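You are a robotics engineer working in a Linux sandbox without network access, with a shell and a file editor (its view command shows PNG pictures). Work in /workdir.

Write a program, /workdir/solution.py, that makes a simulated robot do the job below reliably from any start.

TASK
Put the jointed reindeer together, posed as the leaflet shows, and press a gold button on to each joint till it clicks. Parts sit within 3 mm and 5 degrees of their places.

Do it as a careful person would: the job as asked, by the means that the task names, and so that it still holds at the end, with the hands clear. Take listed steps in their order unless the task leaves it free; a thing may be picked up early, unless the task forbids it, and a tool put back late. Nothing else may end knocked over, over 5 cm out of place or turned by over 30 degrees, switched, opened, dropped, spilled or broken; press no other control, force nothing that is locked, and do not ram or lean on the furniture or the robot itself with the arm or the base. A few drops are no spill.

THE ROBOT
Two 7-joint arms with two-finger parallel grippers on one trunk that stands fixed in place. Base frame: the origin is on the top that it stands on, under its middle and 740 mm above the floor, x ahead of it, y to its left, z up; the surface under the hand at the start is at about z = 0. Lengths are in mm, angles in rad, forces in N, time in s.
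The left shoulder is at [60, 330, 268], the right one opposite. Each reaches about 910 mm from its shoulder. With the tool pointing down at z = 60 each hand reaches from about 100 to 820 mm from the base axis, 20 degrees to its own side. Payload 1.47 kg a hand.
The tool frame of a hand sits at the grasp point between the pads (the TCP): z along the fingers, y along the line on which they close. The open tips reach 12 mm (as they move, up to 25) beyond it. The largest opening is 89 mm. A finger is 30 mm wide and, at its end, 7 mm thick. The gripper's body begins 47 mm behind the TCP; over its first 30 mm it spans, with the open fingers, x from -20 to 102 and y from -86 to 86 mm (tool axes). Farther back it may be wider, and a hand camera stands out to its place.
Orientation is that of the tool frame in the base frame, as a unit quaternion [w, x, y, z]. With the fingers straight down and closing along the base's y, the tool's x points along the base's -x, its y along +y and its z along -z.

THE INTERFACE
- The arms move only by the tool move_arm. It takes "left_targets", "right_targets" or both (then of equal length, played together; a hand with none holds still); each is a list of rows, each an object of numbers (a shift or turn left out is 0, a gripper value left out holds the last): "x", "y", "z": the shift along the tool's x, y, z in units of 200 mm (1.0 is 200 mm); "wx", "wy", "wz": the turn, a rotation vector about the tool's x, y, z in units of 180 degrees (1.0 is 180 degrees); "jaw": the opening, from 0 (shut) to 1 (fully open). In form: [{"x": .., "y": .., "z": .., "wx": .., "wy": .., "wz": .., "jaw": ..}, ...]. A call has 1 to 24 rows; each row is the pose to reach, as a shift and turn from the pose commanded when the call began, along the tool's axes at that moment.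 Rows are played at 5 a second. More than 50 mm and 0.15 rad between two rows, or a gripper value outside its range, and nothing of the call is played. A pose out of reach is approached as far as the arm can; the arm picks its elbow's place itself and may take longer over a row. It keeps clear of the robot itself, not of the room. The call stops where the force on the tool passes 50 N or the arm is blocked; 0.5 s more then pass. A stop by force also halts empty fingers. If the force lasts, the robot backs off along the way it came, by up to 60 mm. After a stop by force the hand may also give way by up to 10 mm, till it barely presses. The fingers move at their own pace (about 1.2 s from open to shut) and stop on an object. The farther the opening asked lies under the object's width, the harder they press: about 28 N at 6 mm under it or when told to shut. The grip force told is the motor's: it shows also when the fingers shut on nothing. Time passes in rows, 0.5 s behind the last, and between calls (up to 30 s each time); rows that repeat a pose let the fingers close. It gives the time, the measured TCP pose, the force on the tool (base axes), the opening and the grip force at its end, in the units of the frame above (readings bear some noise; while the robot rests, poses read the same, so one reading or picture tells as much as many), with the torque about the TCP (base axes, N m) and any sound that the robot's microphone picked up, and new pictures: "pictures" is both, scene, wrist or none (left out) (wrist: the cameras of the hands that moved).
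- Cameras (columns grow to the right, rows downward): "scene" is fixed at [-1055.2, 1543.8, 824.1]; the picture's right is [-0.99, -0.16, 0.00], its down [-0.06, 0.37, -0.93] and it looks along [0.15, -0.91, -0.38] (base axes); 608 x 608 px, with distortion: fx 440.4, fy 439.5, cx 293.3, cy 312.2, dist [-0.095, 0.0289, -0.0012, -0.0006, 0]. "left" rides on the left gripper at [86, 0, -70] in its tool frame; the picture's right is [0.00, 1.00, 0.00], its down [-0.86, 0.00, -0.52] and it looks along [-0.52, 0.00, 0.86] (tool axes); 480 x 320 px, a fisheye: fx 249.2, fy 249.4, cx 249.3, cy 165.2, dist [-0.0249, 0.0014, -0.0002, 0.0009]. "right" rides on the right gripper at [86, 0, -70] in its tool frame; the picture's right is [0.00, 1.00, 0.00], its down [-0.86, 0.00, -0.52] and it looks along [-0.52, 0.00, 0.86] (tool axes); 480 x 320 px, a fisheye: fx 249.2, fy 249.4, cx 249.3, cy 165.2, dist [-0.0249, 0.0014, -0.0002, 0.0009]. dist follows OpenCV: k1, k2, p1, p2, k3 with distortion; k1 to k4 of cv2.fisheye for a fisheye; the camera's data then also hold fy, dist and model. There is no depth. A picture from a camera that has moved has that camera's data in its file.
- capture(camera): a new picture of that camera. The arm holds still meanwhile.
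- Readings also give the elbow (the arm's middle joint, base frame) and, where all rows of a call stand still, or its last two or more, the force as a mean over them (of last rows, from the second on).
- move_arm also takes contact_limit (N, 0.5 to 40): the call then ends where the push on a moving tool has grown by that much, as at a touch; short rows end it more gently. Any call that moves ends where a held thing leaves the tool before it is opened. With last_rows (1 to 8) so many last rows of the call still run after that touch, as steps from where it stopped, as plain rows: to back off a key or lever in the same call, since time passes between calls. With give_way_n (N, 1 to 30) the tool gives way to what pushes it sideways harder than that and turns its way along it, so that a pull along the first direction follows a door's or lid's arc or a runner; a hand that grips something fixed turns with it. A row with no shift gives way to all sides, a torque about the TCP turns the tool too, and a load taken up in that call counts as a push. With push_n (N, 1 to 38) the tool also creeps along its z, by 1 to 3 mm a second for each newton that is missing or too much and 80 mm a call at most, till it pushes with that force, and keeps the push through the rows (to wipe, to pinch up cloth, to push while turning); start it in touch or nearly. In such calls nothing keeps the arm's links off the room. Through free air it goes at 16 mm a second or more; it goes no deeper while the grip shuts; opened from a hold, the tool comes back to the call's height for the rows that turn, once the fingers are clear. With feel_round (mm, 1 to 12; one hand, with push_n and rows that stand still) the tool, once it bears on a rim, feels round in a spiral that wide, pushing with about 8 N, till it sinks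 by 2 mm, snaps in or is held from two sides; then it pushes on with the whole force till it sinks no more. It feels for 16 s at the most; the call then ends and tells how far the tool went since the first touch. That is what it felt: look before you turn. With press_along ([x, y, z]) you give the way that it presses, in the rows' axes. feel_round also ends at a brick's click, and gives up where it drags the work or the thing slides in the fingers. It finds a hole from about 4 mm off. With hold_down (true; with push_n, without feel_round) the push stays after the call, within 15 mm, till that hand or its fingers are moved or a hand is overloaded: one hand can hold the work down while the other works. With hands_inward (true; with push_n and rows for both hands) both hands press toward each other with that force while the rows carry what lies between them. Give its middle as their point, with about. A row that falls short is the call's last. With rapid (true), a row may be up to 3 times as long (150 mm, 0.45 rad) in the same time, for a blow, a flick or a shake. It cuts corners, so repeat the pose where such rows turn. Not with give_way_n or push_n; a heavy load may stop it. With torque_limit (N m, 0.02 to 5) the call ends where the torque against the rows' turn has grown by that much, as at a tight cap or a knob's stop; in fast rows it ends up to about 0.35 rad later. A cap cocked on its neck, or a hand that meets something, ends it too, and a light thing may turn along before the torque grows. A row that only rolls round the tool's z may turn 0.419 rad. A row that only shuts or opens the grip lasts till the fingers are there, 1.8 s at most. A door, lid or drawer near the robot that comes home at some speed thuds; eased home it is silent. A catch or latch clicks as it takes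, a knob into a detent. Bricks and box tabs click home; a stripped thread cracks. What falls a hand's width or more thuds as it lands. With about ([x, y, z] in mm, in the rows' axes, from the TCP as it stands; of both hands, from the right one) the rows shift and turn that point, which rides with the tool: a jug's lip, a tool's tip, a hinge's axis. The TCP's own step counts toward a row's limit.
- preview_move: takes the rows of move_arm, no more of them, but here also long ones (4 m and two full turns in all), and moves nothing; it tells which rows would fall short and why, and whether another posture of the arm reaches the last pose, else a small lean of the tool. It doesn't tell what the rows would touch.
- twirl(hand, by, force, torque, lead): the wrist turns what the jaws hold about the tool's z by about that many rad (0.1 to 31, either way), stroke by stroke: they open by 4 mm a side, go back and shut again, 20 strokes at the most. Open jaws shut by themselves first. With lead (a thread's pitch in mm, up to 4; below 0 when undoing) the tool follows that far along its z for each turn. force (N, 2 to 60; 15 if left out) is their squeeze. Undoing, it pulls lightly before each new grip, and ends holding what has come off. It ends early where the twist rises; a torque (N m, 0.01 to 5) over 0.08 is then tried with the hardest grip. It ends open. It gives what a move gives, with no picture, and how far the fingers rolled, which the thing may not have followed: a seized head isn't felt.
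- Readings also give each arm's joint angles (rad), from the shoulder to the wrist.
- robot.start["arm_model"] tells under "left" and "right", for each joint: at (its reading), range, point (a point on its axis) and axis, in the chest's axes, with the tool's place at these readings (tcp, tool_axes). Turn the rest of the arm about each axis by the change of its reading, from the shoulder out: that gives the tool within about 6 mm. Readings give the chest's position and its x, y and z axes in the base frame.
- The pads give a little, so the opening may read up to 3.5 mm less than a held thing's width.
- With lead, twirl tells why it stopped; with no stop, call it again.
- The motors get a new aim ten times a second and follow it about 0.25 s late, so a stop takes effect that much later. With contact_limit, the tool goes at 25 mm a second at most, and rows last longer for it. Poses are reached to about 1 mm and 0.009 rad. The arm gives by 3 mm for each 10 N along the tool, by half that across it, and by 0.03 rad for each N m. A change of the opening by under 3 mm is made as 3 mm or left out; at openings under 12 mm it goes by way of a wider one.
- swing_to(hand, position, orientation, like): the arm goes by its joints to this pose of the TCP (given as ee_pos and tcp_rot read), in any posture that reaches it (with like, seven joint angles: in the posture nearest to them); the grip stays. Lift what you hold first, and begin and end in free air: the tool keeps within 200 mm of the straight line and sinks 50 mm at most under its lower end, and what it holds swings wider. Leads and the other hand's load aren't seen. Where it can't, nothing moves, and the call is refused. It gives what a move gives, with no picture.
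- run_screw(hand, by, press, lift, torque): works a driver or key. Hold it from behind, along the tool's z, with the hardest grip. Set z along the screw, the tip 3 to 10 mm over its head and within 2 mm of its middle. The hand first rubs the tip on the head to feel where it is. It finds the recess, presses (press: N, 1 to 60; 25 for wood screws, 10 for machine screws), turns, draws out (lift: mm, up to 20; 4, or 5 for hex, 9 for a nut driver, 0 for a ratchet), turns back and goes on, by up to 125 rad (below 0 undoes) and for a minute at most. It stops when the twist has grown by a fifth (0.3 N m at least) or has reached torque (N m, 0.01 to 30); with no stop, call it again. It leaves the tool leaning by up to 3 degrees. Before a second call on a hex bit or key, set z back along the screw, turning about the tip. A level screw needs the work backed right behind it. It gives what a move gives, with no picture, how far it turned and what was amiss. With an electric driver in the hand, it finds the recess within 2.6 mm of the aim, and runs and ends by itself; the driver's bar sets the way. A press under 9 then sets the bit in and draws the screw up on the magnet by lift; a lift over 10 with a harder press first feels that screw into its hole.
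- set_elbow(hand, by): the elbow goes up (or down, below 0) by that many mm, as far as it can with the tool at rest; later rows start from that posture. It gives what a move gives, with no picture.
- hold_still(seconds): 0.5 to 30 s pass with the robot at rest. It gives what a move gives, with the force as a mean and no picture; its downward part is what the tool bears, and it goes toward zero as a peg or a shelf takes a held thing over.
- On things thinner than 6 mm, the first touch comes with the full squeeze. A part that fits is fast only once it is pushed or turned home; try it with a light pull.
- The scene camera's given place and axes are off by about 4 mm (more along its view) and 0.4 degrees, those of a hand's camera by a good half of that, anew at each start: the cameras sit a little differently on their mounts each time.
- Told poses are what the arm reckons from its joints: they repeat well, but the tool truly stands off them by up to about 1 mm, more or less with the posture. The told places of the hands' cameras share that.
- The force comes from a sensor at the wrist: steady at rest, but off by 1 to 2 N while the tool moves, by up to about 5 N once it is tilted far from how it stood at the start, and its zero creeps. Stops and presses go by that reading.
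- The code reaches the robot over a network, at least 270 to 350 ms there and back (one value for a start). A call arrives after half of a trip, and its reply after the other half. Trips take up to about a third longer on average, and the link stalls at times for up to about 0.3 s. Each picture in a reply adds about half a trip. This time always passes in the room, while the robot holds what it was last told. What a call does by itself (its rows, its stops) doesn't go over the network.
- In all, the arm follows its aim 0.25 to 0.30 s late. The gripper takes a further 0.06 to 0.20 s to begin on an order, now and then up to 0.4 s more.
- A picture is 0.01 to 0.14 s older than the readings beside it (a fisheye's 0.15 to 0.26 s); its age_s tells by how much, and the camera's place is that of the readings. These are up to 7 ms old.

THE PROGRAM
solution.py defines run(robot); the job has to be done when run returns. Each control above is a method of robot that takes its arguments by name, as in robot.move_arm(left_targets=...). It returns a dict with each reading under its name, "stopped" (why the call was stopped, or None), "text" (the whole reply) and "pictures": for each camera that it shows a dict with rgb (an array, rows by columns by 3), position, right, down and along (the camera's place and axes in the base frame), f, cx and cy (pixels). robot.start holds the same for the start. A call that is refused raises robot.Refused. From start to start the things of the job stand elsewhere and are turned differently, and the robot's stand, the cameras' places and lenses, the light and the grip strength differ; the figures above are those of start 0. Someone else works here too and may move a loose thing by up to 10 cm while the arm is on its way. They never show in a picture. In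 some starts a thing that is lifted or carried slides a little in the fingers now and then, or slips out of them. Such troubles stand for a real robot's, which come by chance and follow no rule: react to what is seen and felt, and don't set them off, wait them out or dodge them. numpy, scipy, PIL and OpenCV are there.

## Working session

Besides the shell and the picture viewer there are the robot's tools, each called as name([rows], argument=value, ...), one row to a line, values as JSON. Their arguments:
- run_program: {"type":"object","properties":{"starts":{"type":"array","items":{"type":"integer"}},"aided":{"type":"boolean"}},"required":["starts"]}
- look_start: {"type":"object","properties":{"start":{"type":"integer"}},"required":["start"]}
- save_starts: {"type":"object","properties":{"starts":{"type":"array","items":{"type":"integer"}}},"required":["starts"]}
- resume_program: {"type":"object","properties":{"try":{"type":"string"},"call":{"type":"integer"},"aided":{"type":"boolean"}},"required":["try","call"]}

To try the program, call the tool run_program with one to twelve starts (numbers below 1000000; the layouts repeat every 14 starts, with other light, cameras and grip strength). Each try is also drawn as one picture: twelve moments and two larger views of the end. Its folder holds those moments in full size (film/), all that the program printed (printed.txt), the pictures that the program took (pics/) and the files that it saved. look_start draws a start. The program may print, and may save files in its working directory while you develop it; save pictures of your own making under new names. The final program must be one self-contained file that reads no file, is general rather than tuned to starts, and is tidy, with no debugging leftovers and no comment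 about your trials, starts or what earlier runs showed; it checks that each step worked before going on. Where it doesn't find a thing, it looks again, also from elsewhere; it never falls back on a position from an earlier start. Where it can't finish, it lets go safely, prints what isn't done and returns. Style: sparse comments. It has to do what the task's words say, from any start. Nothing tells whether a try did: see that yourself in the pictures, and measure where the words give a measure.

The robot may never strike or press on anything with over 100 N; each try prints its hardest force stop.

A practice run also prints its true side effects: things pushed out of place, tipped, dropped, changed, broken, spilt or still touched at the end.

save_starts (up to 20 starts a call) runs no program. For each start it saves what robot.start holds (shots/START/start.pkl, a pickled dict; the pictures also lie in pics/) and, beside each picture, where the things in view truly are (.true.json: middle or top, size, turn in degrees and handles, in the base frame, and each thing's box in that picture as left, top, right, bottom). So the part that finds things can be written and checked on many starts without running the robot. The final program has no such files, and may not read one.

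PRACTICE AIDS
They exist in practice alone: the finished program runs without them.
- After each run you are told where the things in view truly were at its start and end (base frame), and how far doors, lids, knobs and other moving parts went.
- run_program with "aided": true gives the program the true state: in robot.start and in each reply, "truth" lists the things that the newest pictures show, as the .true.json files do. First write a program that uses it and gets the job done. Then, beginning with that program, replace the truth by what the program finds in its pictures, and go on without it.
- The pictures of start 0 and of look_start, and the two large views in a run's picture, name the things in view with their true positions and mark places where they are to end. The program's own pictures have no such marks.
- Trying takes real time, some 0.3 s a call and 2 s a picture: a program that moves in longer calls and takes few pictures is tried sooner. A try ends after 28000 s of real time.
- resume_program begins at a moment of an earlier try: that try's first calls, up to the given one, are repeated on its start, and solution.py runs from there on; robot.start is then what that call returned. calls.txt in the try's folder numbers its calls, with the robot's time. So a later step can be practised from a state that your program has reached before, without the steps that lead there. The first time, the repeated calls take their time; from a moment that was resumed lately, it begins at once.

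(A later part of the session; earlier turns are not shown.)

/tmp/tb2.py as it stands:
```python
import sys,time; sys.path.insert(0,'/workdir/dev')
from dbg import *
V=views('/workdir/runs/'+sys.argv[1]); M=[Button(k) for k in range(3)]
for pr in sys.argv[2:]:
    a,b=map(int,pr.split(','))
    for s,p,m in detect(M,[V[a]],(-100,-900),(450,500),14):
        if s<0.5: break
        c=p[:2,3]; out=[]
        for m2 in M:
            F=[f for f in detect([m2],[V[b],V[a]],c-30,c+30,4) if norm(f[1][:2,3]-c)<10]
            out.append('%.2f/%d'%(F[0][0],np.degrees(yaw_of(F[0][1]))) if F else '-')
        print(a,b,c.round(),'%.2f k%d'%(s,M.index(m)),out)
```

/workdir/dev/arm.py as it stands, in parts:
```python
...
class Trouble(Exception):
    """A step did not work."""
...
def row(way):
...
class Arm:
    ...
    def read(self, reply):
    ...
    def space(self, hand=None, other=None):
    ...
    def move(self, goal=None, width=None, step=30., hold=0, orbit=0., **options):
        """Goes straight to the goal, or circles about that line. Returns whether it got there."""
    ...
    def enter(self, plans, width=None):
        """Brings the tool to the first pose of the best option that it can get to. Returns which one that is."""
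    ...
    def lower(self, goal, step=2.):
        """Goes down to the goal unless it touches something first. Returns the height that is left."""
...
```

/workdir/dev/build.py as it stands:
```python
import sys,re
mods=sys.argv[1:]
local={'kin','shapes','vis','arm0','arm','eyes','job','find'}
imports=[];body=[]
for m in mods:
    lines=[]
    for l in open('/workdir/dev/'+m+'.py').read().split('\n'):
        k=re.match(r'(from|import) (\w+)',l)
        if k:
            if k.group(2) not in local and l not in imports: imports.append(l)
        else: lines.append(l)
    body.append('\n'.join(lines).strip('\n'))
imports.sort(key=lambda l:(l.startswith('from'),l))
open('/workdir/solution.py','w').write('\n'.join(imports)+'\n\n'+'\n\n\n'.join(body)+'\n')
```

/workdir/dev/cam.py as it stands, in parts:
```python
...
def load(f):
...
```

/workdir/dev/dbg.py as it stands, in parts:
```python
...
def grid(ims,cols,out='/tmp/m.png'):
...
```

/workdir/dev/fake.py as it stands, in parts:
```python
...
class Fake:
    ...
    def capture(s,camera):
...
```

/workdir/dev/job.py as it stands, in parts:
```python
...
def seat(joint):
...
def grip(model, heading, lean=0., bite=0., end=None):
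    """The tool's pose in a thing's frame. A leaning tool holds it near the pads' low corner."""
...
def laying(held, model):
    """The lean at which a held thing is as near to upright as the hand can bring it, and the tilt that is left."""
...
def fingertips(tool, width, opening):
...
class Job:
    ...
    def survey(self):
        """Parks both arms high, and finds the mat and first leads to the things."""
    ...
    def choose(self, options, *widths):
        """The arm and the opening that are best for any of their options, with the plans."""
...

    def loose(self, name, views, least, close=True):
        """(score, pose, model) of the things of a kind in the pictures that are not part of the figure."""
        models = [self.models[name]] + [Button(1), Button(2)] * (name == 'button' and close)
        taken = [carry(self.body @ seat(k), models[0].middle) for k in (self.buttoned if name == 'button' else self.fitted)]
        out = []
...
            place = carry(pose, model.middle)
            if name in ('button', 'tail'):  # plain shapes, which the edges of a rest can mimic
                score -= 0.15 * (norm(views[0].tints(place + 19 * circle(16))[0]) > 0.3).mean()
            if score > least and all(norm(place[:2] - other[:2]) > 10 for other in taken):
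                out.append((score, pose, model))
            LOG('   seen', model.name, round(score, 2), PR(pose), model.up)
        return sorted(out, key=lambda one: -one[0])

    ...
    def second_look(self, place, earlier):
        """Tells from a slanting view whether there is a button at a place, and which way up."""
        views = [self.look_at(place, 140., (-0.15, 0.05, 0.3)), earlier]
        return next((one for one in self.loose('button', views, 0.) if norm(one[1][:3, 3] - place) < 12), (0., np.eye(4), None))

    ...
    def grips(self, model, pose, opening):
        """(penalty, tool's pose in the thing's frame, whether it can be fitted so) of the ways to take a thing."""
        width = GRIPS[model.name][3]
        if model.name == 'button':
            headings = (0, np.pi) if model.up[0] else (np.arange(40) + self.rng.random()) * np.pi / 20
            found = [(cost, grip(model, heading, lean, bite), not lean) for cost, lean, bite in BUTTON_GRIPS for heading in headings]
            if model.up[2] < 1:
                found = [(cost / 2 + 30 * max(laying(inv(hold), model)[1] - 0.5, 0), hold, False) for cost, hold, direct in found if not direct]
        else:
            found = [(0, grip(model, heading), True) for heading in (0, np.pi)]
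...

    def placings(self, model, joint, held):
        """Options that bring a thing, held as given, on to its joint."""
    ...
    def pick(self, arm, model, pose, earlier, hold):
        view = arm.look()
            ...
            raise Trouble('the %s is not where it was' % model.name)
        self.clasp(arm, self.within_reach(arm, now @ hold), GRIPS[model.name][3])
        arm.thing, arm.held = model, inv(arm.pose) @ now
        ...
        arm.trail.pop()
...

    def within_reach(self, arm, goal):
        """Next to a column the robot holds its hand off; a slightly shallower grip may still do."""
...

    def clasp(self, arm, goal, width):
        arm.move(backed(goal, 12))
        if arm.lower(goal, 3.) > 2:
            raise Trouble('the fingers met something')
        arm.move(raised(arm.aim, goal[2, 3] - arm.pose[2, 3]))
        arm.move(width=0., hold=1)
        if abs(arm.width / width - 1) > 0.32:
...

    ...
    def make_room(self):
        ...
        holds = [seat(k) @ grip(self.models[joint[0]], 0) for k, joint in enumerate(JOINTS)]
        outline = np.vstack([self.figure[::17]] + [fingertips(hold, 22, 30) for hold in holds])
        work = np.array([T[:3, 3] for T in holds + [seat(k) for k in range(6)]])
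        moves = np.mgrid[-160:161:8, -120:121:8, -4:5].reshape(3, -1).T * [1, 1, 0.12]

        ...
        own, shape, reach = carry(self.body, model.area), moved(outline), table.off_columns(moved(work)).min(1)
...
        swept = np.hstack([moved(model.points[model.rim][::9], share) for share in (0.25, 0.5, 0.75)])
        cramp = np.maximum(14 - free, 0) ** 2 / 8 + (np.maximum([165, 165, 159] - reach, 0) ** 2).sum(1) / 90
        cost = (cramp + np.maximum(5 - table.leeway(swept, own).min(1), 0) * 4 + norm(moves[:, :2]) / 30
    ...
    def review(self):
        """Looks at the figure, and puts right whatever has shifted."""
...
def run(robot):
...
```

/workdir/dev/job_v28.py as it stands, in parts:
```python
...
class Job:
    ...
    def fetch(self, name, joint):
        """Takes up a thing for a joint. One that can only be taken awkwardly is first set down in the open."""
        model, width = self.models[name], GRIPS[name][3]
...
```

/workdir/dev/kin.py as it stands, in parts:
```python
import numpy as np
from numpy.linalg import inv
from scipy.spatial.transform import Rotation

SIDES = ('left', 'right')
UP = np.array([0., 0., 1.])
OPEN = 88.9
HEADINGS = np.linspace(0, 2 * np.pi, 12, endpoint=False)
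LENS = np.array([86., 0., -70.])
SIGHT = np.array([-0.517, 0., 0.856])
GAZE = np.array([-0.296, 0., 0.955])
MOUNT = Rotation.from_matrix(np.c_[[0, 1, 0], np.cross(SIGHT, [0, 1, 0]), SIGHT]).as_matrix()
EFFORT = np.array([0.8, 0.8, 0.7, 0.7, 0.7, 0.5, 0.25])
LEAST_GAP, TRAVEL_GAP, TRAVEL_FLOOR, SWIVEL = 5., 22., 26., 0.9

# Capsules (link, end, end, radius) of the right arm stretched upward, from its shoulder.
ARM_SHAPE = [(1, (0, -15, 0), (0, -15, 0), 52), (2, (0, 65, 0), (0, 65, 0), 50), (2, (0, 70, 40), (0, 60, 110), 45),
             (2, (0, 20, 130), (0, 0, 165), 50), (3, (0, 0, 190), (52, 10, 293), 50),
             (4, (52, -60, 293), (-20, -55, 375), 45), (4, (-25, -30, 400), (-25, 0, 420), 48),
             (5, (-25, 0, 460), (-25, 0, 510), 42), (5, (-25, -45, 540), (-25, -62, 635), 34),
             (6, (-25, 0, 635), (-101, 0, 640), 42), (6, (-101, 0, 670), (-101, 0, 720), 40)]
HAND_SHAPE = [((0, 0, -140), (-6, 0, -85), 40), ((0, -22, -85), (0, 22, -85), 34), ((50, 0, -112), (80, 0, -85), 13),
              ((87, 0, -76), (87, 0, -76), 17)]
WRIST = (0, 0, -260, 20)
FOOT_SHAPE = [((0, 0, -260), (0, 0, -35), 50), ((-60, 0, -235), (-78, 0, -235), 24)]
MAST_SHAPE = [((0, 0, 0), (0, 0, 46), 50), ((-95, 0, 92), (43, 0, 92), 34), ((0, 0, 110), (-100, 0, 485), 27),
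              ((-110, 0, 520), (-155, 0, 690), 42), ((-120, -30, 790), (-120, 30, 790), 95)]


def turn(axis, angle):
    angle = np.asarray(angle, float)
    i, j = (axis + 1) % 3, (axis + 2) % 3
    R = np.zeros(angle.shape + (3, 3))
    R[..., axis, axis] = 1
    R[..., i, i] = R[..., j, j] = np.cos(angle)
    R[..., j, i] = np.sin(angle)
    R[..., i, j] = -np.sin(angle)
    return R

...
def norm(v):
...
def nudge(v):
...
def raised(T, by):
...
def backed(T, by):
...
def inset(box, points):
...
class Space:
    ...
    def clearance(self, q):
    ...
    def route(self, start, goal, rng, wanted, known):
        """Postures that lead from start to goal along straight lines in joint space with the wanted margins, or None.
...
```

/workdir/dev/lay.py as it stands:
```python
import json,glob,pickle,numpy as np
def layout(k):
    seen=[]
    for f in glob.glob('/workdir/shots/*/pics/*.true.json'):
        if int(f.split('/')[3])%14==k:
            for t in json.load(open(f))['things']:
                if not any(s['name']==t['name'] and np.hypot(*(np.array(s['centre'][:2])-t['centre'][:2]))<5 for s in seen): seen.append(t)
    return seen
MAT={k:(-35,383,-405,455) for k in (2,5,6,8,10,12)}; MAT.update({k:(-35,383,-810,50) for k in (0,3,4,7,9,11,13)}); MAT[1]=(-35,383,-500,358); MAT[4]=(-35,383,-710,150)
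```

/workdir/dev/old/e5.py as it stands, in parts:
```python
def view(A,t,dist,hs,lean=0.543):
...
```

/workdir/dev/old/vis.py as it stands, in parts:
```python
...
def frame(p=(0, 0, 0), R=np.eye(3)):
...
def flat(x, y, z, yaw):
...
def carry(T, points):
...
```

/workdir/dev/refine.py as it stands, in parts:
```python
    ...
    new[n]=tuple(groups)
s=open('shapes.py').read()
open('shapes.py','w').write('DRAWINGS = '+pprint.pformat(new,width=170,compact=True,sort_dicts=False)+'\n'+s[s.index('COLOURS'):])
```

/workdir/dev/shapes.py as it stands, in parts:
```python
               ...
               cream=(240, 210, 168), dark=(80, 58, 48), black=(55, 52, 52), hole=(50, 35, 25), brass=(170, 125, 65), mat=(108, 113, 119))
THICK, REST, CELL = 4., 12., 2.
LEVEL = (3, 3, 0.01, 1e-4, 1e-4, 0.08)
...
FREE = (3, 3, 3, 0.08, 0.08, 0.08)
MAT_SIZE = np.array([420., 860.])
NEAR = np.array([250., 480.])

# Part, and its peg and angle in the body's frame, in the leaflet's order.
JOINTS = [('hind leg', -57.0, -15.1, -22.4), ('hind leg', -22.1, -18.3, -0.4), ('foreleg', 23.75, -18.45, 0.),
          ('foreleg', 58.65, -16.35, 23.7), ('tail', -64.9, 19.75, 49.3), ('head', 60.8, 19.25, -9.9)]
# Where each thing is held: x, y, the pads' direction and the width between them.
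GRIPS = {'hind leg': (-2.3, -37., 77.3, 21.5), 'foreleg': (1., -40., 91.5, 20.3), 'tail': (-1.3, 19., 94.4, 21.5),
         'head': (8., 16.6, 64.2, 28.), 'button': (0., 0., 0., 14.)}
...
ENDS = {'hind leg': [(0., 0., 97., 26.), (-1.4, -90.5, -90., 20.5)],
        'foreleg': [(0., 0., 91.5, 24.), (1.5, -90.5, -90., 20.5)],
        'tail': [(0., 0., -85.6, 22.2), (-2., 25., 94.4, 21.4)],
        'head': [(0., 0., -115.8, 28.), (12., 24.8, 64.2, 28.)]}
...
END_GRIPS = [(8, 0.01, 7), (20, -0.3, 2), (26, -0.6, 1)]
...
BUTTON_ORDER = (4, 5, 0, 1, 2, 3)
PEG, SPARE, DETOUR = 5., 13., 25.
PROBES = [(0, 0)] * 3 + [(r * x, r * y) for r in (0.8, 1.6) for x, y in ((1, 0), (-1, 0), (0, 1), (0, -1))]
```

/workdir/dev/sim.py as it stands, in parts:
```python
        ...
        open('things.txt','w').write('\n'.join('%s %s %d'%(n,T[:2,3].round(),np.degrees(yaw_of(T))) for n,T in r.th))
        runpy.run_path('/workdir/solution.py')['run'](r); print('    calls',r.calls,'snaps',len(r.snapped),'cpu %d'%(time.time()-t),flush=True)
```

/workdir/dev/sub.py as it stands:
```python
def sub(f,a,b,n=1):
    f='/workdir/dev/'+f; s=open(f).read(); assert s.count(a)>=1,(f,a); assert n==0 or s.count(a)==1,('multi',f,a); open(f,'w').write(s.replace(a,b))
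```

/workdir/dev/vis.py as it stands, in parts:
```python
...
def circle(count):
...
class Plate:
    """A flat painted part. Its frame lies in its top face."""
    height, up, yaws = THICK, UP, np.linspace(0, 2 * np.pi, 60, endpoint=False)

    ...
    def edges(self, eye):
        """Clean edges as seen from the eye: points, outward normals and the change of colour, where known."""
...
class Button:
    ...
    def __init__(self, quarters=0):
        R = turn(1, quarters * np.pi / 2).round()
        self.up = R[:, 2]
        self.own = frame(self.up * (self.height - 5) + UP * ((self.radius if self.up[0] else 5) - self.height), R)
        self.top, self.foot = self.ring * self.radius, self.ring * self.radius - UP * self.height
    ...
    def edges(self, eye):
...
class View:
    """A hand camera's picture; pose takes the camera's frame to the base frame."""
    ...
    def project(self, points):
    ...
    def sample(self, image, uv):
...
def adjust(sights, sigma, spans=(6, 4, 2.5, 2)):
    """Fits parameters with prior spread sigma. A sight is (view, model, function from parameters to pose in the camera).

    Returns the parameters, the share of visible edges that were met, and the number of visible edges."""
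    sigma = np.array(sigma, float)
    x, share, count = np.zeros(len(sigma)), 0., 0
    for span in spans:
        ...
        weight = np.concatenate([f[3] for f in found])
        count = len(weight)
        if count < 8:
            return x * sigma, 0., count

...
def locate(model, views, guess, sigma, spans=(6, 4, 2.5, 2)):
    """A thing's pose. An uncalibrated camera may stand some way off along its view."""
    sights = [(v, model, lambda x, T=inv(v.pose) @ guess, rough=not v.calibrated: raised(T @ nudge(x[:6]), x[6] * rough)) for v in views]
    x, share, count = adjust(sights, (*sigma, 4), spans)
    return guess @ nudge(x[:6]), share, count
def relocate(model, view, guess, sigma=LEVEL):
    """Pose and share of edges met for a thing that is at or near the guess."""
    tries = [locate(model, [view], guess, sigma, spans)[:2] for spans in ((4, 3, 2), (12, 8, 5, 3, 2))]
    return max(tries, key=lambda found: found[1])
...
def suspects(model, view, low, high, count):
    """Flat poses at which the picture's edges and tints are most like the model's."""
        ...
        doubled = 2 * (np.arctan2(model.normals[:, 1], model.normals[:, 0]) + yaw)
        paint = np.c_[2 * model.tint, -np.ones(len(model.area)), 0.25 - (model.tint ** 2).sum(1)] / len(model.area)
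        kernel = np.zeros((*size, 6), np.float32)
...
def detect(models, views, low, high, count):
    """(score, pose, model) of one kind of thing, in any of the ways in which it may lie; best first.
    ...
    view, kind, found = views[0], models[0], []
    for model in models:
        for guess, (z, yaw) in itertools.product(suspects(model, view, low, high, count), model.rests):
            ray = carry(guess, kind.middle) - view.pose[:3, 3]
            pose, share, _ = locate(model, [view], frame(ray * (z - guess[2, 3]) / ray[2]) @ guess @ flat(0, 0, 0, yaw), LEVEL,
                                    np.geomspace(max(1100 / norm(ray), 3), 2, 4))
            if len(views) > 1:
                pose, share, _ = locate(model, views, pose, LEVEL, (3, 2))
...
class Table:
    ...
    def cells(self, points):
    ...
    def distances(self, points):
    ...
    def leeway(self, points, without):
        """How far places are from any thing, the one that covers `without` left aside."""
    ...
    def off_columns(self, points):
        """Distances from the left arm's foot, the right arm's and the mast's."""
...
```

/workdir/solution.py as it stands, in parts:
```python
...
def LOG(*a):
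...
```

```bash
cd /workdir/dev; cat > /tmp/ed.py <<'EOF'
import sys; sys.path.insert(0,'/workdir/dev')
from sub import sub
sub('job.py','''        outline = np.vstack([self.figure[::17]] + [fingertips(hold, 22, 30) for hold in holds])
''','''        outline = np.vstack([self.figure] + [fingertips(hold, 22, 30) for hold in holds])
        outline = np.unique((outline / 8).round() * (8, 8, 0), axis=0)
''')
sub('job.py','cramp = np.maximum(14 - free, 0) ** 2 / 8','cramp = np.maximum(11 - free, 0) ** 2 / 4')
sub('job.py','inset(table.mat, shape) + 10, table.off_columns(shape).min(-1) - 63]','inset(table.mat, shape) + 10, table.off_columns(shape).min(-1) - 63]')
sub('job.py','''    def clasp(self, arm, goal, width):
        arm.move(backed(goal, 12))
        if arm.lower(goal, 3.) > 2:
            raise Trouble('the fingers met something')
        arm.move(raised(arm.aim, goal[2, 3] - arm.pose[2, 3]))
''','''    def clasp(self, arm, goal, width, short=2.):
        """Shuts the fingers at the goal, or as far short of it as is allowed where something is in their way."""
        arm.move(backed(goal, 12))
        left = arm.lower(goal, 3.)
        if left > short:
            raise Trouble('the fingers met something')
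        arm.move(raised(arm.aim, -left if left < 2 else 0.6))
''')
sub('job.py','''self.within_reach(arm, now @ hold), GRIPS[model.name][3])''','''self.within_reach(arm, now @ hold), GRIPS[model.name][3], model.spare)''')
sub('vis.py','height, up, yaws = THICK, UP,','height, spare, up, yaws = THICK, 2., UP,')
sub('vis.py','''        self.up = R[:, 2]
''','''        self.up, self.spare = R[:, 2], (4.5, 9., 7.5)[quarters]
''')
sub('vis.py','''    for model in models:
        for guess, (z, yaw) in itertools.product(suspects(model, view, low, high, count), model.rests):
            ray = carry(guess, kind.middle) - view.pose[:3, 3]
            pose, share, _ = locate(model, [view], frame(ray * (z - guess[2, 3]) / ray[2]) @ guess @ flat(0, 0, 0, yaw), LEVEL,
                                    np.geomspace(max(1100 / norm(ray), 3), 2, 4))
''','''    lifts = (0, THICK, 2 * THICK) if len(views) > 1 else (0,)
    for model in models:
        for guess, (z, yaw), lift in itertools.product(suspects(model, view, low, high, count), model.rests, lifts):
            ray = carry(guess, kind.middle) - view.pose[:3, 3]
            guess = frame(ray * (z + lift - guess[2, 3]) / ray[2]) @ guess @ flat(0, 0, 0, yaw)
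            pose, share, _ = locate(model, [view], guess, LEVEL, np.geomspace(max(1100 / norm(ray), 3), 2, 4))
''')
sub('job.py','''    def loose(self, name, views, least, close=True):''','''    def loose(self, name, views, least, close=True, box=None):''')
sub('job.py','''        out = []
        for score, pose, model in detect(models, views, self.table.low - 60, self.table.high + 60, 14 if name == 'button' else 8):''','''        (low, high), out = box or self.table.mat, []
        for score, pose, model in detect(models, views, low - 50, high + 50, 14 if name == 'button' and not box else 8):''')
sub('job.py','''        return next((one for one in self.loose('button', views, 0.) if norm(one[1][:3, 3] - place) < 12), (0., np.eye(4), None))''','''        found = self.loose('button', views, 0., box=(place[:2], place[:2]))
        return next((one for one in found if norm(one[1][:2, 3] - place[:2]) < 10), (0., np.eye(4), None))''')
EOF
python3 /tmp/ed.py; grep -n " look" ../runs/032_start104/log.txt | awk '$3>640&&$3<660||$3>815&&$3<920{printf "%s ",$3}'; echo; grep " look" ../runs/032_start100/log.txt | awk '$2>420&&$2<435||$2>640&&$2<700||$2>770&&$2<902{printf "%s ",$2}'
```

```text
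643 647 651 654 659 817 820 823 826 829 832 835 839 842 845 848 852 855 858 861 864 867 870 878 889 893 905 908 911 914 918 
423 427 432 643 646 650 655 658 661 664 667 671 674 677 680 685 689 692 695 699 773 777 780 784 787 790 794 797 800 803 806 812 816 819 824 829 834 843 850 854 859 863 872 881 884 888 891 894 898 901 
```

```bash
cd /workdir/dev; sed -i "s|'%.2f/%d'%(F\[0\]\[0\],np.degrees(yaw_of(F\[0\]\[1\])))|'%.2f/%d/%d'%(F[0][0],np.degrees(yaw_of(F[0][1])),F[0][1][2,3])|; s/c-30,c+30,4/c-50,c+50,8/; s/c=p\[:2,3\]; out=\[\]/c=p[:2,3]; out=[]\n        if min(norm(c-eval(os.environ['AT'])))>14: continue/; s/import sys,time/import sys,os,time/; s/s<0.5: break/s<0.4: break/" /tmp/tb2.py; AT='[[210,47],[185,54]]' python3 /tmp/tb2.py 032_start104 647,651 647,654 820,826 842,845 867,870 911,914; AT='[[188,-12],[137,96],[182,21]]' python3 /tmp/tb2.py 032_start100 427,432 643,646 664,667 777,780 787,790 898,901
```

```text
647 651 [210.  48.] 0.71 k1 ['0.50/0/16', '0.66/60/12', '0.19/0/16']
647 651 [187.  54.] 0.65 k0 ['0.28/0/8', '0.43/-116/8', '0.01/0/8']
647 654 [210.  48.] 0.71 k1 ['0.50/0/8', '0.77/61/12', '0.18/0/8']
647 654 [187.  54.] 0.65 k0 ['0.38/0/8', '0.30/75/12', '0.07/0/8']
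820 826 [187.  54.] 0.70 k0 ['0.50/0/8', '0.27/-105/8', '0.13/0/8']
820 826 [210.  46.] 0.55 k1 ['0.48/0/16', '0.71/-114/12', '0.12/0/12']
842 845 [210.  46.] 0.76 k1 ['0.53/0/12', '0.47/63/12', '0.26/0/12']
842 845 [185.  54.] 0.43 k0 ['0.30/0/8', '0.28/-15/8', '0.00/0/8']
867 870 [212.  55.] 0.60 k1 ['0.28/0/12', '0.80/61/12', '-0.02/0/8']
867 870 [187.  54.] 0.56 k0 ['0.47/0/8', '0.35/82/8', '0.18/0/8']
867 870 [197.  53.] 0.45 k1 ['-', '-', '-']
911 914 [187.  66.] 0.94 k0 ['0.97/0/16', '0.43/-74/12', '0.67/0/16']
911 914 [203.  44.] 0.68 k1 ['0.47/0/12', '0.78/65/12', '0.17/0/12']
911 914 [178.  49.] 0.57 k0 ['0.38/0/8', '0.36/-93/8', '0.02/0/8']
911 914 [188.  46.] 0.53 k1 ['0.36/0/8', '0.36/-88/12', '0.02/0/8']
427 432 [183.  18.] 0.67 k2 ['0.16/0/16', '0.46/103/8', '0.45/0/12']
643 646 [182.  17.] 0.95 k2 ['0.34/0/16', '0.46/-15/12', '0.72/0/12']
664 667 [135.  97.] 0.60 k1 ['0.64/0/16', '0.47/-24/16', '0.28/0/16']
664 667 [183.  16.] 0.42 k0 ['0.57/0/12', '0.61/122/12', '0.37/0/12']
777 780 [183.  16.] 0.72 k0 ['0.57/0/16', '0.43/78/12', '0.36/0/12']
777 780 [135.  96.] 0.54 k1 ['0.65/0/16', '0.46/-24/16', '0.28/0/12']
787 790 [135.  96.] 0.67 k1 ['0.56/0/12', '0.71/155/16', '0.29/0/12']
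787 790 [185.  13.] 0.52 k1 ['0.67/0/12', '0.63/130/12', '0.36/0/12']
898 901 [184.  16.] 0.66 k0 ['0.55/0/12', '0.57/124/12', '0.31/0/12']
898 901 [137.  96.] 0.61 k1 ['0.56/0/16', '0.48/143/16', '0.28/0/16']
898 901 [189. -25.] 0.45 k0 ['0.37/0/8', '0.36/102/8', '0.12/0/8']
```

```bash
cd /workdir/runs; awk '$2>906&&$2<930&&/## held/' 032_start100/log.txt; for r in 02[89]* 032*; do awk '/## pick/{b=($5=="button")||($5=="free"&&b); n=0} b&&/## held/{n++; if(n==1) printf "%s ",$NF}' $r/log.txt; done
```

```text
 578  913 ## held [ 0.71 -0.2   0.  ] yaw -0.0 tilt [0. 0.] 0.71
 578  916 ## held [ 0.51 -0.32  0.  ] yaw -0.0 tilt [-0.  0.] 0.74
 578  921 ## held [-0.58  0.37 -0.  ] yaw -0.0 tilt [-0. -0.] 0.79
 578  926 ## held [-0.1  -0.19 -0.  ] yaw 0.0 tilt [-0. -0.] 0.76
0.84 0.86 0.92 0.89 0.78 0.86 0.85 0.83 0.86 0.86 0.89 0.91 0.97 0.91 0.97 0.79 0.84 0.78 0.95 0.81 0.97 0.86 0.94 0.83 0.86 0.83 0.92 0.86 0.81 0.95 0.78 0.74 0.78 0.97 0.95 0.86 0.94 0.97 0.97 0.83 0.92 0.81 0.89 0.97 0.89 0.97 0.86 0.89 0.79 0.92 0.91 0.8 0.86 0.91 0.83 0.89 0.89 0.89 0.89 0.89 0.97 0.86 1.0 0.92 0.95 0.86 0.72 0.89 0.75 0.71 0.97 0.86 0.86 1.0 0.97 0.86 0.95 0.89 0.97 0.82 0.87 0.77 0.84 
```

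```bash
cd /workdir/dev; cat > /tmp/ed.py <<'EOF'
import sys; sys.path.insert(0,'/workdir/dev')
from sub import sub
sub('job.py','''            found = [(cost, grip(model, heading, lean, bite), not lean) for cost, lean, bite in BUTTON_GRIPS for heading in headings]''','''            found = [(cost, grip(model, heading, lean, bite), not lean and pose[2, 3] < model.height + 2)
                     for cost, lean, bite in BUTTON_GRIPS for heading in headings]''')
EOF
python3 /tmp/ed.py; cat > e15.py <<'EOF'
from job import *
def only_room(self):
    self.survey(); self.review()
Job.work = only_room
EOF
python3 build.py kin shapes vis arm dbg0 job e15; (python3 sim.py 0 1 2 3 4 5 6 > /tmp/a.txt 2>&1 & python3 sim.py 7 8 9 10 11 12 13 > /tmp/b.txt 2>&1; wait); grep -h -i -E "error|again" /tmp/a.txt /tmp/b.txt; for k in $(seq 0 13); do grep "## room" /tmp/fake/$k/log.txt | tr -d '[]' | awk -v k=$k '{printf "%s: %d %d %.2f c%.1f free %.0f reach %d %d %d | ", k,$5,$6,$7,$8,$9,$10,$11,$12}'; echo; done
```

```text
0: 72 -16 0.00 c5.0 free 21 reach 709 162 423 | 0: 0 0 0.00 c0.1 free 21 reach 710 162 423 | 
1: 32 -16 -0.24 c4.7 free 11 reach 356 181 157 | 1: 0 0 0.00 c0.3 free 10 reach 356 181 157 | 
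2: 24 16 0.00 c3.5 free 18 reach 262 289 158 | 2: 0 0 0.00 c0.0 free 18 reach 262 289 158 | 
3: 80 -8 0.00 c5.2 free 11 reach 666 163 396 | 3: 0 0 0.00 c0.1 free 11 reach 666 162 396 | 
4: 48 16 -0.48 c8.5 free 12 reach 545 150 283 | 4: 0 0 0.00 c2.4 free 12 reach 545 150 283 | 
5: 72 24 0.00 c5.0 free 12 reach 235 325 158 | 5: 0 0 0.00 c0.2 free 10 reach 235 325 158 | 
6: 0 0 0.00 c2.0 free 29 reach 263 286 145 | 
7: 88 -24 0.00 c5.7 free 14 reach 664 161 386 | 7: 0 0 0.00 c0.1 free 12 reach 664 161 386 | 
8: 16 8 0.00 c3.1 free 16 reach 290 287 158 | 8: 0 0 0.00 c0.0 free 17 reach 290 287 158 | 
9: 72 -16 0.00 c5.0 free 20 reach 657 164 400 | 9: 0 0 0.00 c0.0 free 20 reach 656 164 400 | 
10: 24 0 0.00 c3.3 free 14 reach 299 252 160 | 10: 0 0 0.00 c0.0 free 14 reach 299 252 160 | 
11: 72 -24 -0.24 c6.1 free 12 reach 660 161 384 | 11: 0 0 0.00 c0.1 free 14 reach 660 161 383 | 
12: 80 16 0.00 c5.3 free 14 reach 265 311 157 | 12: 0 0 0.00 c0.0 free 12 reach 265 311 157 | 
13: 64 -16 0.00 c4.8 free 12 reach 663 161 389 | 13: 0 0 0.00 c0.1 free 12 reach 663 161 389 | 
```

```bash
cd /workdir/dev; cp shapes.py shapes_v31.py; python3 - <<'EOF'
s=open('shapes.py').read(); rest=s[s.index('THICK, REST'):]
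open('shapes.py','w').write('''import numpy as np
# Each part as (outline, paint): coloured patches, each the hull of circles (x, y, radius).
HOLE = ('hole', [(0, 0, 2.7)])
STRIPES = [('white', [(-20, y, 2.64), (20, y, 2.64)]) for y in (-20.6, -33.6, -46.6, -59.6, -72.7)]
DRAWINGS = {
    'body': (
        [('brown', [(-64.8, 17.6, 16.2), (-49, 1.7, 33.8), (-49.1, 19.8, 15.9), (2.4, -0.1, 34.1), (30, 20, 16.4),
                    (60.9, 17.6, 17.8), (46.7, 1.6, 34.9), (-59.9, 2.5, 23), (57.7, 4, 23.8)])],
        [('white', [(-28.5, 10.2, 12.1), (16.6, 10, 11.8), (16.5, 40, 12), (-28.4, 40, 12)]),
         ('red', [(-28.8, 10, 8.1), (16.4, 10, 8.4), (16.5, 40, 8.4), (-28.5, 40, 8.4)]),
         ('gold', [(-6.1, 29.6, 0), (-12.5, 10, 0), (-1.5, 17.1, 0)]),
         ('gold', [(-16.2, 22.1, 0), (4.3, 22.1, 0), (-6.1, 13.7, 0)]),
         ('gold', [(-5.7, 29.2, 0), (0.5, 9.8, 0), (-11.1, 17.5, 0)])]),
    'head': (
        [('cream', [(18.5, 60, 3.1), (12.7, 74.9, 3.1)]), ('cream', [(12.4, 74.5, 3.6), (16.3, 91.6, 3.1)]),
         ('cream', [(13.2, 73.9, 3.1), (0.3, 81.9, 3)]), ('cream', [(31, 60, 3.1), (35.8, 74.5, 3.1)]),
         ('cream', [(36.3, 74.6, 3.2), (33.3, 91.4, 3.1)]), ('cream', [(35.2, 72.8, 3.1), (47.2, 81.7, 3)]),
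         ('brown', [(0, 0, 14), (20.9, 43.3, 14)]), ('brown', [(24.1, 43.8, 18), (51.9, 36.7, 10.1)]),
         ('brown', [(13.2, 52.5, 5), (0.3, 57.7, 5.5), (-6.9, 58.9, 2)]), ('black', [(59.2, 40.7, 4.9)])],
        [('cream', [(51, 34.7, 10.9)]), ('black', [(59.2, 40.7, 4.9)]), ('white', [(30.2, 48.8, 4.2)]),
         ('black', [(31.4, 48.8, 2)]), ('green', [(-8.1, 26, 4), (25.1, 10.2, 4)]), ('gold', [(15, 14.8, 3.5)]), HOLE]),
    'tail': (
        [('cream', [(0, 0.15, 11.1), (-2, 26.1, 10.7), (4.4, 43.3, 3.4)])],
        [('white', [(3.9, 44.3, 13.5)]), HOLE]),
    'hind leg': (
        [('green', [(-0.1, 0.1, 13), (2.7, -21.8, 11.2)]), ('green', [(2.8, -21.8, 11.1), (-7.3, -51.8, 8.1)]),
         ('green', [(-7.4, -51, 8.1), (-3.9, -80, 7.7)]),
         ('dark', [(-11.5, -81.2, 0), (5.3, -81.4, 0), (8.8, -92.3, 0), (-11.7, -92.3, 0)])],
        [*STRIPES, HOLE]),
    'foreleg': (
        [('red', [(0, 0.2, 11.9), (1.4, -47.7, 8.5)]), ('red', [(1.9, -46.8, 8.7), (-0.4, -80.9, 7.8)]),
         ('dark', [(-8.6, -81.3, 0), (8, -81.5, 0), (11.8, -92.4, 0), (-8.7, -92.3, 0)])],
        [*STRIPES, HOLE]),
}
COLOURS = dict(brown=(184, 118, 66), red=(190, 62, 55), green=(82, 130, 78), white=(230, 218, 205),
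               gold=(205, 155, 60), cream=(240, 210, 168), dark=(80, 58, 48), black=(55, 52, 52), hole=(50, 35, 25),
               brass=(170, 125, 65), mat=(108, 113, 119))
'''+rest)
EOF
awk 'length>120 && !/LOG\(/{print FILENAME":"FNR": "$0}' kin.py shapes.py vis.py arm.py job.py | sed -E 's/: +/: /'
```

```text
kin.py:112: ((-6, s * (y + 2), z - 7), (6, s * (y + 2), z - 7), 8), ((0, s * (y + 2), z - 22), (0, s * (y + 4), z - 34), 15),
kin.py:262: return np.c_[self.clearance(q), (c[..., 2] - r)[..., link > 2].min(-1), inset(self.room.mat, self.chain.pose(q)[0])]
kin.py:309: aims = start + (goal - start) * rng.random((30000, 1)) + rng.uniform(0.15, 0.9, (30000, 1)) * rng.normal(size=(30000, 7))
vis.py:111: return carry(self.own, points), np.vstack([self.ring[top], self.ring[foot], sides]) @ self.own[:3, :3].T, 0 * points
vis.py:118: middle, ring = (view.sample(view.rgb, view.project(carry(own, r * circle(12) + UP * (0 if domed else -self.height))))[:, 0]
vis.py:173: return cv2.remap(image, np.array(uv, np.float32, ndmin=3, order='C'), None, cv2.INTER_LINEAR).reshape(uv.shape[:-1] + image.shape[2:])
vis.py:189: strength = np.where(known[:, None], (slope * (change / (norm(change)[:, None] + 1e-9))[:, None]).sum(2), norm(slope))
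vis.py:200: """Fits parameters with prior spread sigma. A sight is (view, model, function from parameters to pose in the camera).
vis.py:229: sights = [(v, model, lambda x, T=inv(v.pose) @ guess, rough=not v.calibrated: raised(T @ nudge(x[:6]), x[6] * rough)) for v in views]
vis.py:254: grain = np.dstack([(gx * gx - gy * gy).sum(2), 2 * (gx * gy).sum(2)]) / ((gx * gx + gy * gy).sum(2, keepdims=True) + 0.015)
vis.py:265: for points, part, values in ((model.points, kernel[..., :2], np.c_[np.cos(doubled), np.sin(doubled)] / len(doubled)),
vis.py:331: past = [light[rows, j:j + b].sum() / weight[rows, j:j + b].sum() for rows in (slice(i - 30, i - 10), slice(i + a + 10, i + a + 30))]
vis.py:349: at = np.clip(((points[..., :2] - self.grid[0, 0, :2]) / CELL).round().astype(int), 0, np.array(self.taken.shape) - 1)
arm.py:74: rows = [row(s * way + np.r_[circle(5)[k % 5], 0, 0, 0] * orbit * min(5 - 5 * s, 1)) | jaw for k, s in enumerate(shares)]
arm.py:80: self.aim = start @ nudge(way * ((inv(start) @ self.pose)[:3, 3] @ way[:3]) / max(way[:3] @ way[:3], 1e-6))
arm.py:90: path = self.space().route(self.q, goal, self.rng, (gap, self.floor, border if self.thing else -np.inf), self.passed[:-30:-1])
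arm.py:181: view = View(self.robot.capture(camera=self.side)['pictures'][self.side], self.pose[:3, 3], self.fix, self.calibrated)
job.py:42: self.trunk, self.limbs = self.models['body'], [carry(seat(k), self.models[joint[0]].area) for k, joint in enumerate(JOINTS)]
job.py:75: for _, pose, model in sorted((one for view in views for one in self.loose(name, [view], 0.5, False)), key=lambda one: one[0]):
job.py:107: arm, *way = self.choose(lambda arm, _: [(cost + 6 * (not arm.calibrated), poses) for cost, poses in options], 70.)
job.py:116: taken = [carry(self.body @ seat(k), models[0].middle) for k in (self.buttoned if name == 'button' else self.fitted)]
job.py:128: """A loose thing's pose and model, and a close picture of it. Where the leads give out, the whole mat is searched."""
job.py:170: pose, share, _ = locate(model, [view], pose, *((HELD, (3, 2)) if share > 0.85 else (FREE, (10, 8, 6, 4, 3, 2))))
job.py:185: pose, share, _ = locate(model, [view], home @ flat(0, 0, 0, angle) @ droop, (0.5, 0.5, 0.2, sag, sag, 0.1), (10, 7, 5, 3, 2))
job.py:199: spread = [(cost + sum(14 * max(poses[0][:3, 0] @ v.tool[:3, 0] + 0.4, 0) ** 2 for v in views), poses) for cost, poses in options]
job.py:203: x, share, _ = adjust(sights, (1.5, 1.5, 4, 0.005, 0.005, 0.005, 3, 3, 0.01, 1e-3, 1e-3, 0.05), (16, 12, 9, 6, 4, 2.5, 2))
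job.py:219: found = [(cost / 2 + 30 * max(laying(inv(hold), model)[1] - 0.5, 0), hold, False) for cost, hold, direct in found if not direct]
job.py:223: for cost, lean, bite in END_GRIPS for k, end in enumerate(ENDS[model.name]) for heading in (0, np.pi)]
job.py:240: places = [flat(*home[:3, 3] + UP * model.height, heading) for heading in HEADINGS] if model.name == 'button' else [home]
job.py:246: """Takes up a thing for a joint. One that has tumbled or can only be taken awkwardly is first set down in the open."""
job.py:251: plans = arm.plans(self.placings(model, joint, inv(grip(model, heading))), width + 8, False) if arm.calibrated else []
job.py:322: free = np.min([table.leeway(spots, figure), table.distances(figure)[table.cells(spots)], inset(table.mat, spots) - 15], 0) - size
job.py:363: free = np.min([table.leeway(shape, own), inset(table.mat, shape) + 10, table.off_columns(shape).min(-1) - 63], (0, 2))
job.py:374: options = [(norm(hold[:2, 3]) / 20, [raised(self.body @ hold, 22), self.body @ hold, target @ hold]) for hold in holds]
```

```bash
cd /workdir/dev; cat > /tmp/ed.py <<'EOF'
import sys; sys.path.insert(0,'/workdir/dev')
from sub import sub
def line(f,start,new,extra=0):
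    L=open(f).read().split('\n'); I=[i for i,l in enumerate(L) if l.strip().startswith(start)]; assert len(I)==1,(start,I)
    i=I[0]; ind=L[i][:len(L[i])-len(L[i].lstrip())]; L[i:i+1+extra]=[(ind+n if n else '') for n in new.split('\n')]; open(f,'w').write('\n'.join(L))
line('kin.py','((-6, s * (y + 2), z - 7)','''((-6, s * (y + 2), z - 7), (6, s * (y + 2), z - 7), 8),
((0, s * (y + 2), z - 22), (0, s * (y + 4), z - 34), 15),''')
line('kin.py','return np.c_[self.clearance(q)','''height = (c[..., 2] - r)[..., link > 2].min(-1)
return np.c_[self.clearance(q), height, inset(self.room.mat, self.chain.pose(q)[0])]''')
line('kin.py','aims = start + (goal - start)','''aims = start + (goal - start) * rng.random((30000, 1))
aims += rng.uniform(0.15, 0.9, (len(aims), 1)) * rng.normal(size=aims.shape)''')
line('vis.py','return carry(self.own, points), np.vstack','''normals = np.vstack([self.ring[top], self.ring[foot], sides])
return carry(self.own, points), normals @ self.own[:3, :3].T, 0 * points''')
line('vis.py','middle, ring = (view.sample','''end = own if domed else backed(own, self.height)
middle, ring = (view.sample(view.rgb, view.project(carry(end, r * circle(12))))[:, 0] for r in (1, 5))''',1)
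line('vis.py','return cv2.remap(image','''values = cv2.remap(image, np.array(uv, np.float32, ndmin=3, order='C'), None, cv2.INTER_LINEAR)
return values.reshape(uv.shape[:-1] + image.shape[2:])''')
line('vis.py','strength = np.where(known','''expected = (change / (norm(change)[:, None] + 1e-9))[:, None]
strength = np.where(known[:, None], (slope * expected).sum(2), norm(slope))''')
line('vis.py','"""Fits parameters with prior','''"""Fits parameters with prior spread sigma. A sight is (view, model, function from them to pose in the camera).''')
line('vis.py','sights = [(v, model, lambda x, T=inv','''def sight(view):
    seen = inv(view.pose) @ guess
    return view, model, lambda x: raised(seen @ nudge(x[:6]), 0 if view.calibrated else x[6])

x, share, count = adjust([sight(view) for view in views], (*sigma, 4), spans)''',1)
line('vis.py','grain = np.dstack','''grain = np.dstack([(gx * gx - gy * gy).sum(2), 2 * (gx * gy).sum(2)])
grain /= (gx * gx + gy * gy).sum(2, keepdims=True) + 0.015''')
line('vis.py','for points, part, values in','''for points, part, values in ((model.points, kernel[..., :2], lines), (model.area, kernel[..., 2:], paint)):''',1)
sub('vis.py','''        paint = np.c_[2 * model.tint''','''        lines = np.c_[np.cos(doubled), np.sin(doubled)] / len(doubled)
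        paint = np.c_[2 * model.tint''')
line('vis.py','past = [light[rows','''past = [light[k:k + 20, j:j + b].sum() / weight[k:k + 20, j:j + b].sum() for k in (i - 30, i + a + 10)]''')
line('vis.py','at = np.clip(((points','''at = ((points[..., :2] - self.grid[0, 0, :2]) / CELL).round().astype(int)
at = np.clip(at, 0, np.array(self.taken.shape) - 1)''')
line('arm.py','rows = [row(s * way','''sway = np.c_[circle(5), np.zeros((5, 3))] * orbit
rows = [row(s * way + sway[k % 5] * min(5 - 5 * s, 1)) | jaw for k, s in enumerate(shares)]''')
line('arm.py','self.aim = start @ nudge(way * ((inv','''gone = (inv(start) @ self.pose)[:3, 3] @ way[:3] / max(way[:3] @ way[:3], 1e-6)
self.aim = start @ nudge(way * gone)''')
line('arm.py','path = self.space().route(','''wanted = gap, self.floor, border if self.thing else -np.inf
path = self.space().route(self.q, goal, self.rng, wanted, self.passed[:-30:-1])''')
line('arm.py','view = View(self.robot','''picture = self.robot.capture(camera=self.side)['pictures'][self.side]
view = View(picture, self.pose[:3, 3], self.fix, self.calibrated)''')
line('job.py','self.trunk, self.limbs =','''self.trunk = self.models['body']
self.limbs = [carry(seat(k), self.models[joint[0]].area) for k, joint in enumerate(JOINTS)]''')
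line('job.py','for _, pose, model in sorted((one','''found = [one for view in views for one in self.loose(name, [view], 0.5, close=False)]
for _, pose, model in sorted(found, key=lambda one: one[0]):''')
line('job.py','arm, *way = self.choose(lambda arm, _: [(cost + 6','''arm, *way = self.choose(lambda arm, _: [(cost + 6 * (not arm.calibrated), at) for cost, at in options], WIDE)''')
line('job.py','taken = [carry(self.body @ seat(k)','''joints = self.buttoned if name == 'button' else self.fitted
taken = [carry(self.body @ seat(k), models[0].middle) for k in joints]''')
line('job.py','"""A loose thing\'s pose','''"""A loose thing's pose and model, and a picture of it. Where the leads give out, the mat is searched."""''')
line('job.py','pose, share, _ = locate(model, [view], pose, *((HELD','''sigma, spans = (HELD, (3, 2)) if share > 0.85 else (FREE, (10, 8, 6, 4, 3, 2))
pose, share, _ = locate(model, [view], pose, sigma, spans)''')
line('job.py','pose, share, _ = locate(model, [view], home @ flat','''guess = home @ flat(0, 0, 0, angle) @ droop
pose, share, _ = locate(model, [view], guess, (0.5, 0.5, 0.2, sag, sag, 0.1), (10, 7, 5, 3, 2))''')
line('job.py','spread = [(cost + sum(14','''spread = [(cost + sum(14 * max(poses[0][:3, 0] @ v.tool[:3, 0] + 0.4, 0) ** 2 for v in views), poses)
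          for cost, poses in options]
arm.enter(arm.plans(spread, WIDE), WIDE)''',1)
line('job.py','x, share, _ = adjust(sights, (1.5','''x, share, _ = adjust(sights, MOUNTED + (3, 3, 0.01, 1e-3, 1e-3, 0.05), (16, 12, 9, 6, 4, 2.5, 2))''')
line('job.py','found = [(cost / 2 + 30','''found = [(cost / 2 + 30 * max(laying(inv(hold), model)[1] - 0.5, 0), hold, False)
         for cost, hold, _ in found if cost]''')
line('job.py','for cost, lean, bite in END_GRIPS for k','''for cost, lean, bite in END_GRIPS for k, end in enumerate(ENDS[model.name])
for heading in (0, np.pi)]''')
line('job.py','places = [flat(*home[:3, 3]','''places = [home]
if model.name == 'button':
    places = [flat(*home[:3, 3] + UP * model.height, heading) for heading in HEADINGS]''')
line('job.py','"""Takes up a thing for a joint.','''"""Takes up a thing for a joint. One that can only be taken awkwardly is first set down in the open."""''')
line('job.py','plans = arm.plans(self.placings(model, joint, inv(grip','''options = self.placings(model, joint, inv(grip(model, heading)))
plans = arm.plans(options * arm.calibrated, width + 8, moving=False)''')
line('job.py','free = np.min([table.leeway(spots','''free = np.min([table.leeway(spots, figure), table.distances(figure)[table.cells(spots)],
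               inset(table.mat, spots) - 15], 0) - size''')
line('job.py','free = np.min([table.leeway(shape','''free = np.min([table.leeway(shape, own), inset(table.mat, shape) + 10,
               table.off_columns(shape).min(-1) - 63], (0, 2))''')
line('job.py','options = [(norm(hold[:2, 3]) / 20','''options = [(norm(hold[:2, 3]) / 20, [raised(self.body @ hold, 22), self.body @ hold, target @ hold])
           for hold in holds]''')
line('shapes.py','LEVEL = ','''MAT_SIZE = np.array([420., 860.])
NEAR = np.array([250., 480.])

# How far a pose may be from its guess: along and about x, y and z.
LEVEL = (3, 3, 0.01, 1e-4, 1e-4, 0.08)
HELD = (3, 3, 0.5, 0.02, 0.02, 0.05)
FREE = (3, 3, 3, 0.08, 0.08, 0.08)
MOUNTED = (1.5, 1.5, 4, 0.005, 0.005, 0.005)''',4)
sub('shapes.py','PEG, SPARE, DETOUR = 5., 13., 25.','PEG, SPARE, WIDE, DETOUR = 5., 13., 70., 25.')
EOF
python3 /tmp/ed.py; grep -n "count = adjust\|, _ = locate\|, _ = adjust\|\[:2\] for spans\|, count$" vis.py job.py | wc -l
sed -i -E 's/share, _ = (locate|adjust)/share = \1/; s/x, share, count = adjust/x, share = adjust/; s/, share, count$/, share/; s/return x \* sigma, 0\., count/return x * sigma, 0./; s/sigma, spans\)\[:2\] for spans/sigma, spans) for spans/' vis.py job.py
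cat > /tmp/ed.py <<'EOF'
import sys; sys.path.insert(0,'/workdir/dev')
from sub import sub
sub('vis.py','x, share, count = np.zeros(len(sigma)), 0., 0','x, share = np.zeros(len(sigma)), 0.')
sub('vis.py','''        count = len(weight)
        if count < 8:''','''        if len(weight) < 8:''')
sub('vis.py','Returns the parameters, the share of visible edges that were met, and the number of visible edges.','Returns the parameters and the share of visible edges that were met.')
EOF
python3 /tmp/ed.py; cat > final.py <<'EOF'
import re,subprocess
subprocess.run('python3 /workdir/dev/build.py kin vis arm job',shell=True)
s=open('/workdir/solution.py').read()
shapes=open('/workdir/dev/shapes.py').read().split('\n',1)[1].strip('\n')
s=s.replace('\n\n\ndef turn(','\n\n'+shapes+'\n\n\ndef turn(',1)
s='\n'.join(l for l in s.split('\n') if not l.strip().startswith('LOG('))
head,s=s.split('\n\n',1); H=head.split('\n'); third=[l for l in H if re.search('cv2|numpy|scipy',l)]
doc='''"""Puts the jointed reindeer together and presses a button on to each joint.

The hand cameras find the things by fitting drawings of them to the pictures. Lengths are in mm, angles in rad unless
a table gives degrees, and poses are 4 x 4 matrices in the base frame.
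"""
'''
open('/workdir/solution.py','w').write(doc+'\n'.join(l for l in H if l not in third)+'\n\n'+'\n'.join(third)+'\n\n'+s)
EOF
python3 final.py; awk 'length>120' ../solution.py; wc -l ../solution.py; python3 -m pyflakes ../solution.py; head -22 ../solution.py; (python3 sim.py 4 > /tmp/a.txt 2>&1 & python3 sim.py 15 > /tmp/b.txt 2>&1; wait); cat /tmp/a.txt /tmp/b.txt; ls /workdir/dev /workdir/*.md 2>/dev/null | tr '\n' ' '
```

```text
11
1515 ../solution.py
"""Puts the jointed reindeer together and presses a button on to each joint.

The hand cameras find the things by fitting drawings of them to the pictures. Lengths are in mm, angles in rad unless
a table gives degrees, and poses are 4 x 4 matrices in the base frame.
"""
import collections
import contextlib
import copy
import functools
import itertools
import re

import cv2
import numpy as np
from numpy.linalg import inv
from scipy import fft, ndimage
from scipy.spatial import KDTree
from scipy.spatial.transform import Rotation

SIDES = ('left', 'right')
UP = np.array([0., 0., 1.])
OPEN = 88.9
--- seed 4
The reindeer is finished.
    calls 458 snaps 12 cpu 158
--- seed 15
The reindeer is finished.
    calls 495 snaps 12 cpu 166
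/workdir/dev: ang.py arm.py arm_v31.py brief.sh build.py cam.py dbg.py dbg0.py e10.py e11.py e12.py e13.py e14.py e15.py e7.py e8.py e9.py fake.py final.py fitshapes.py job.py job_v28.py job_v31.py kin.py kin_v31.py lay.py leaf.py leaf2.py mont.py old ref.py refine.py shapes.py shapes_v31.py show.py sim.py story.sh sub.py tdet.py two.sh vis.py vis_v28.py vis_v31.py 
python3.13: No module named pyflakes
```

```bash
cd /workdir/dev; cat leaf2.py | cut -c1-260; ls ../shots | tr '\n' ' '
```

```text
exec(open('leaf.py').read().split('T,ang,off,sh=fit')[0])
import pickle,glob
v0,T0,ang0=pickle.load(open('/tmp/leaf.pkl','rb'))
e=v0.pose[:3,3]; n=T0[:3,2]; s=((np.array([415,-16,0])-e)@n)/((T0[:3,3]-e)@n); print('scale',s)
L6=flat(511,-23,0,r(-94)); rel=inv(L6)@frame(e+(T0[:3,3]-e)*s,T0[:3,:3])
g=np.mgrid[165:-165:-1.5,-155:175:1.5]; G=np.dstack([g[1],g[0],g[0]*0]); ref=v0.sample(v0.rgb,v0.project(carry(T0,G)))[30:-30,30:-30]
ims=[]
for st,c in ((0,'right'),(14,'right'),(2,'right'),(3,'right'),(4,'left'),(5,'right'),(6,'right'),(7,'left'),(8,'right'),(9,'right'),(10,'right'),(11,'right'),(12,'right'),(13,'left')):
    t=[t for t in layout(st%14) if t['name']=='leaflet'][0]; v=View(load(f'../shots/{st}/pics/000_{c}.png'))
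    T=flat(*t['centre'][:2],0,r(t['yaw']))@rel; e=v.pose[:3,3]; T[:3,3]=e+(T[:3,3]-e)/s
    im=v.sample(v.rgb,v.project(carry(T,G))); _,mx,_,loc=cv2.minMaxLoc(cv2.matchTemplate(im,ref,cv2.TM_CCOEFF_NORMED))
    T=T@frame(((loc[0]-30)*1.5,-(loc[1]-30)*1.5,0)); T,a,o,sh=fit(v,T,ang0,(3,2,2,2),[3,3,10,.02,.02,.02])
    print(st,a.round(),round(mx,2)); im=v.sample(v.rgb,v.project(carry(T,G))).astype(np.uint8); cv2.putText(im,str(st),(3,15),0,.5,(255,0,255)); ims.append(im)
grid(ims,7)
0 1 10 1000 1001 1002 11 12 13 14 15 16 17 19 2 20 29 3 4 43 5 57 6 7 8 9 999998 
```

```bash
cd /workdir/dev; cat > /tmp/lf.py <<'EOF'
import sys; sys.path.insert(0,'/workdir/dev')
from dbg import *
from lay import layout
import cam
ims=[]
for st,c in ((0,'right'),(14,'right'),(2,'right'),(3,'right'),(4,'left'),(5,'right'),(6,'right'),(7,'left'),(8,'right'),(9,'right'),(10,'right'),(11,'right'),(12,'right'),(13,'left')):
    t=[t for t in layout(st%14) if t['name']=='leaflet'][0]; S=pickle.load(open(f'/workdir/shots/{st}/start.pkl','rb')); v=View(S['pictures'][c],np.array(S[c+'_ee_pos']),np.eye(4),0)
    g=np.mgrid[170:-170:-2,-170:170:2]; G=np.dstack([g[1],g[0]*.34,g[0]*.94]); im=v.sample(v.rgb,v.project(carry(flat(*t['centre'],np.radians(t['yaw'])),G))).astype(np.uint8); cv2.putText(im,str(st),(3,15),0,.5,(255,0,255)); ims.append(im)
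grid(ims,7)
EOF
python3 /tmp/lf.py; python3 build.py kin shapes vis arm dbg0 job
```

```text
(no output)
```

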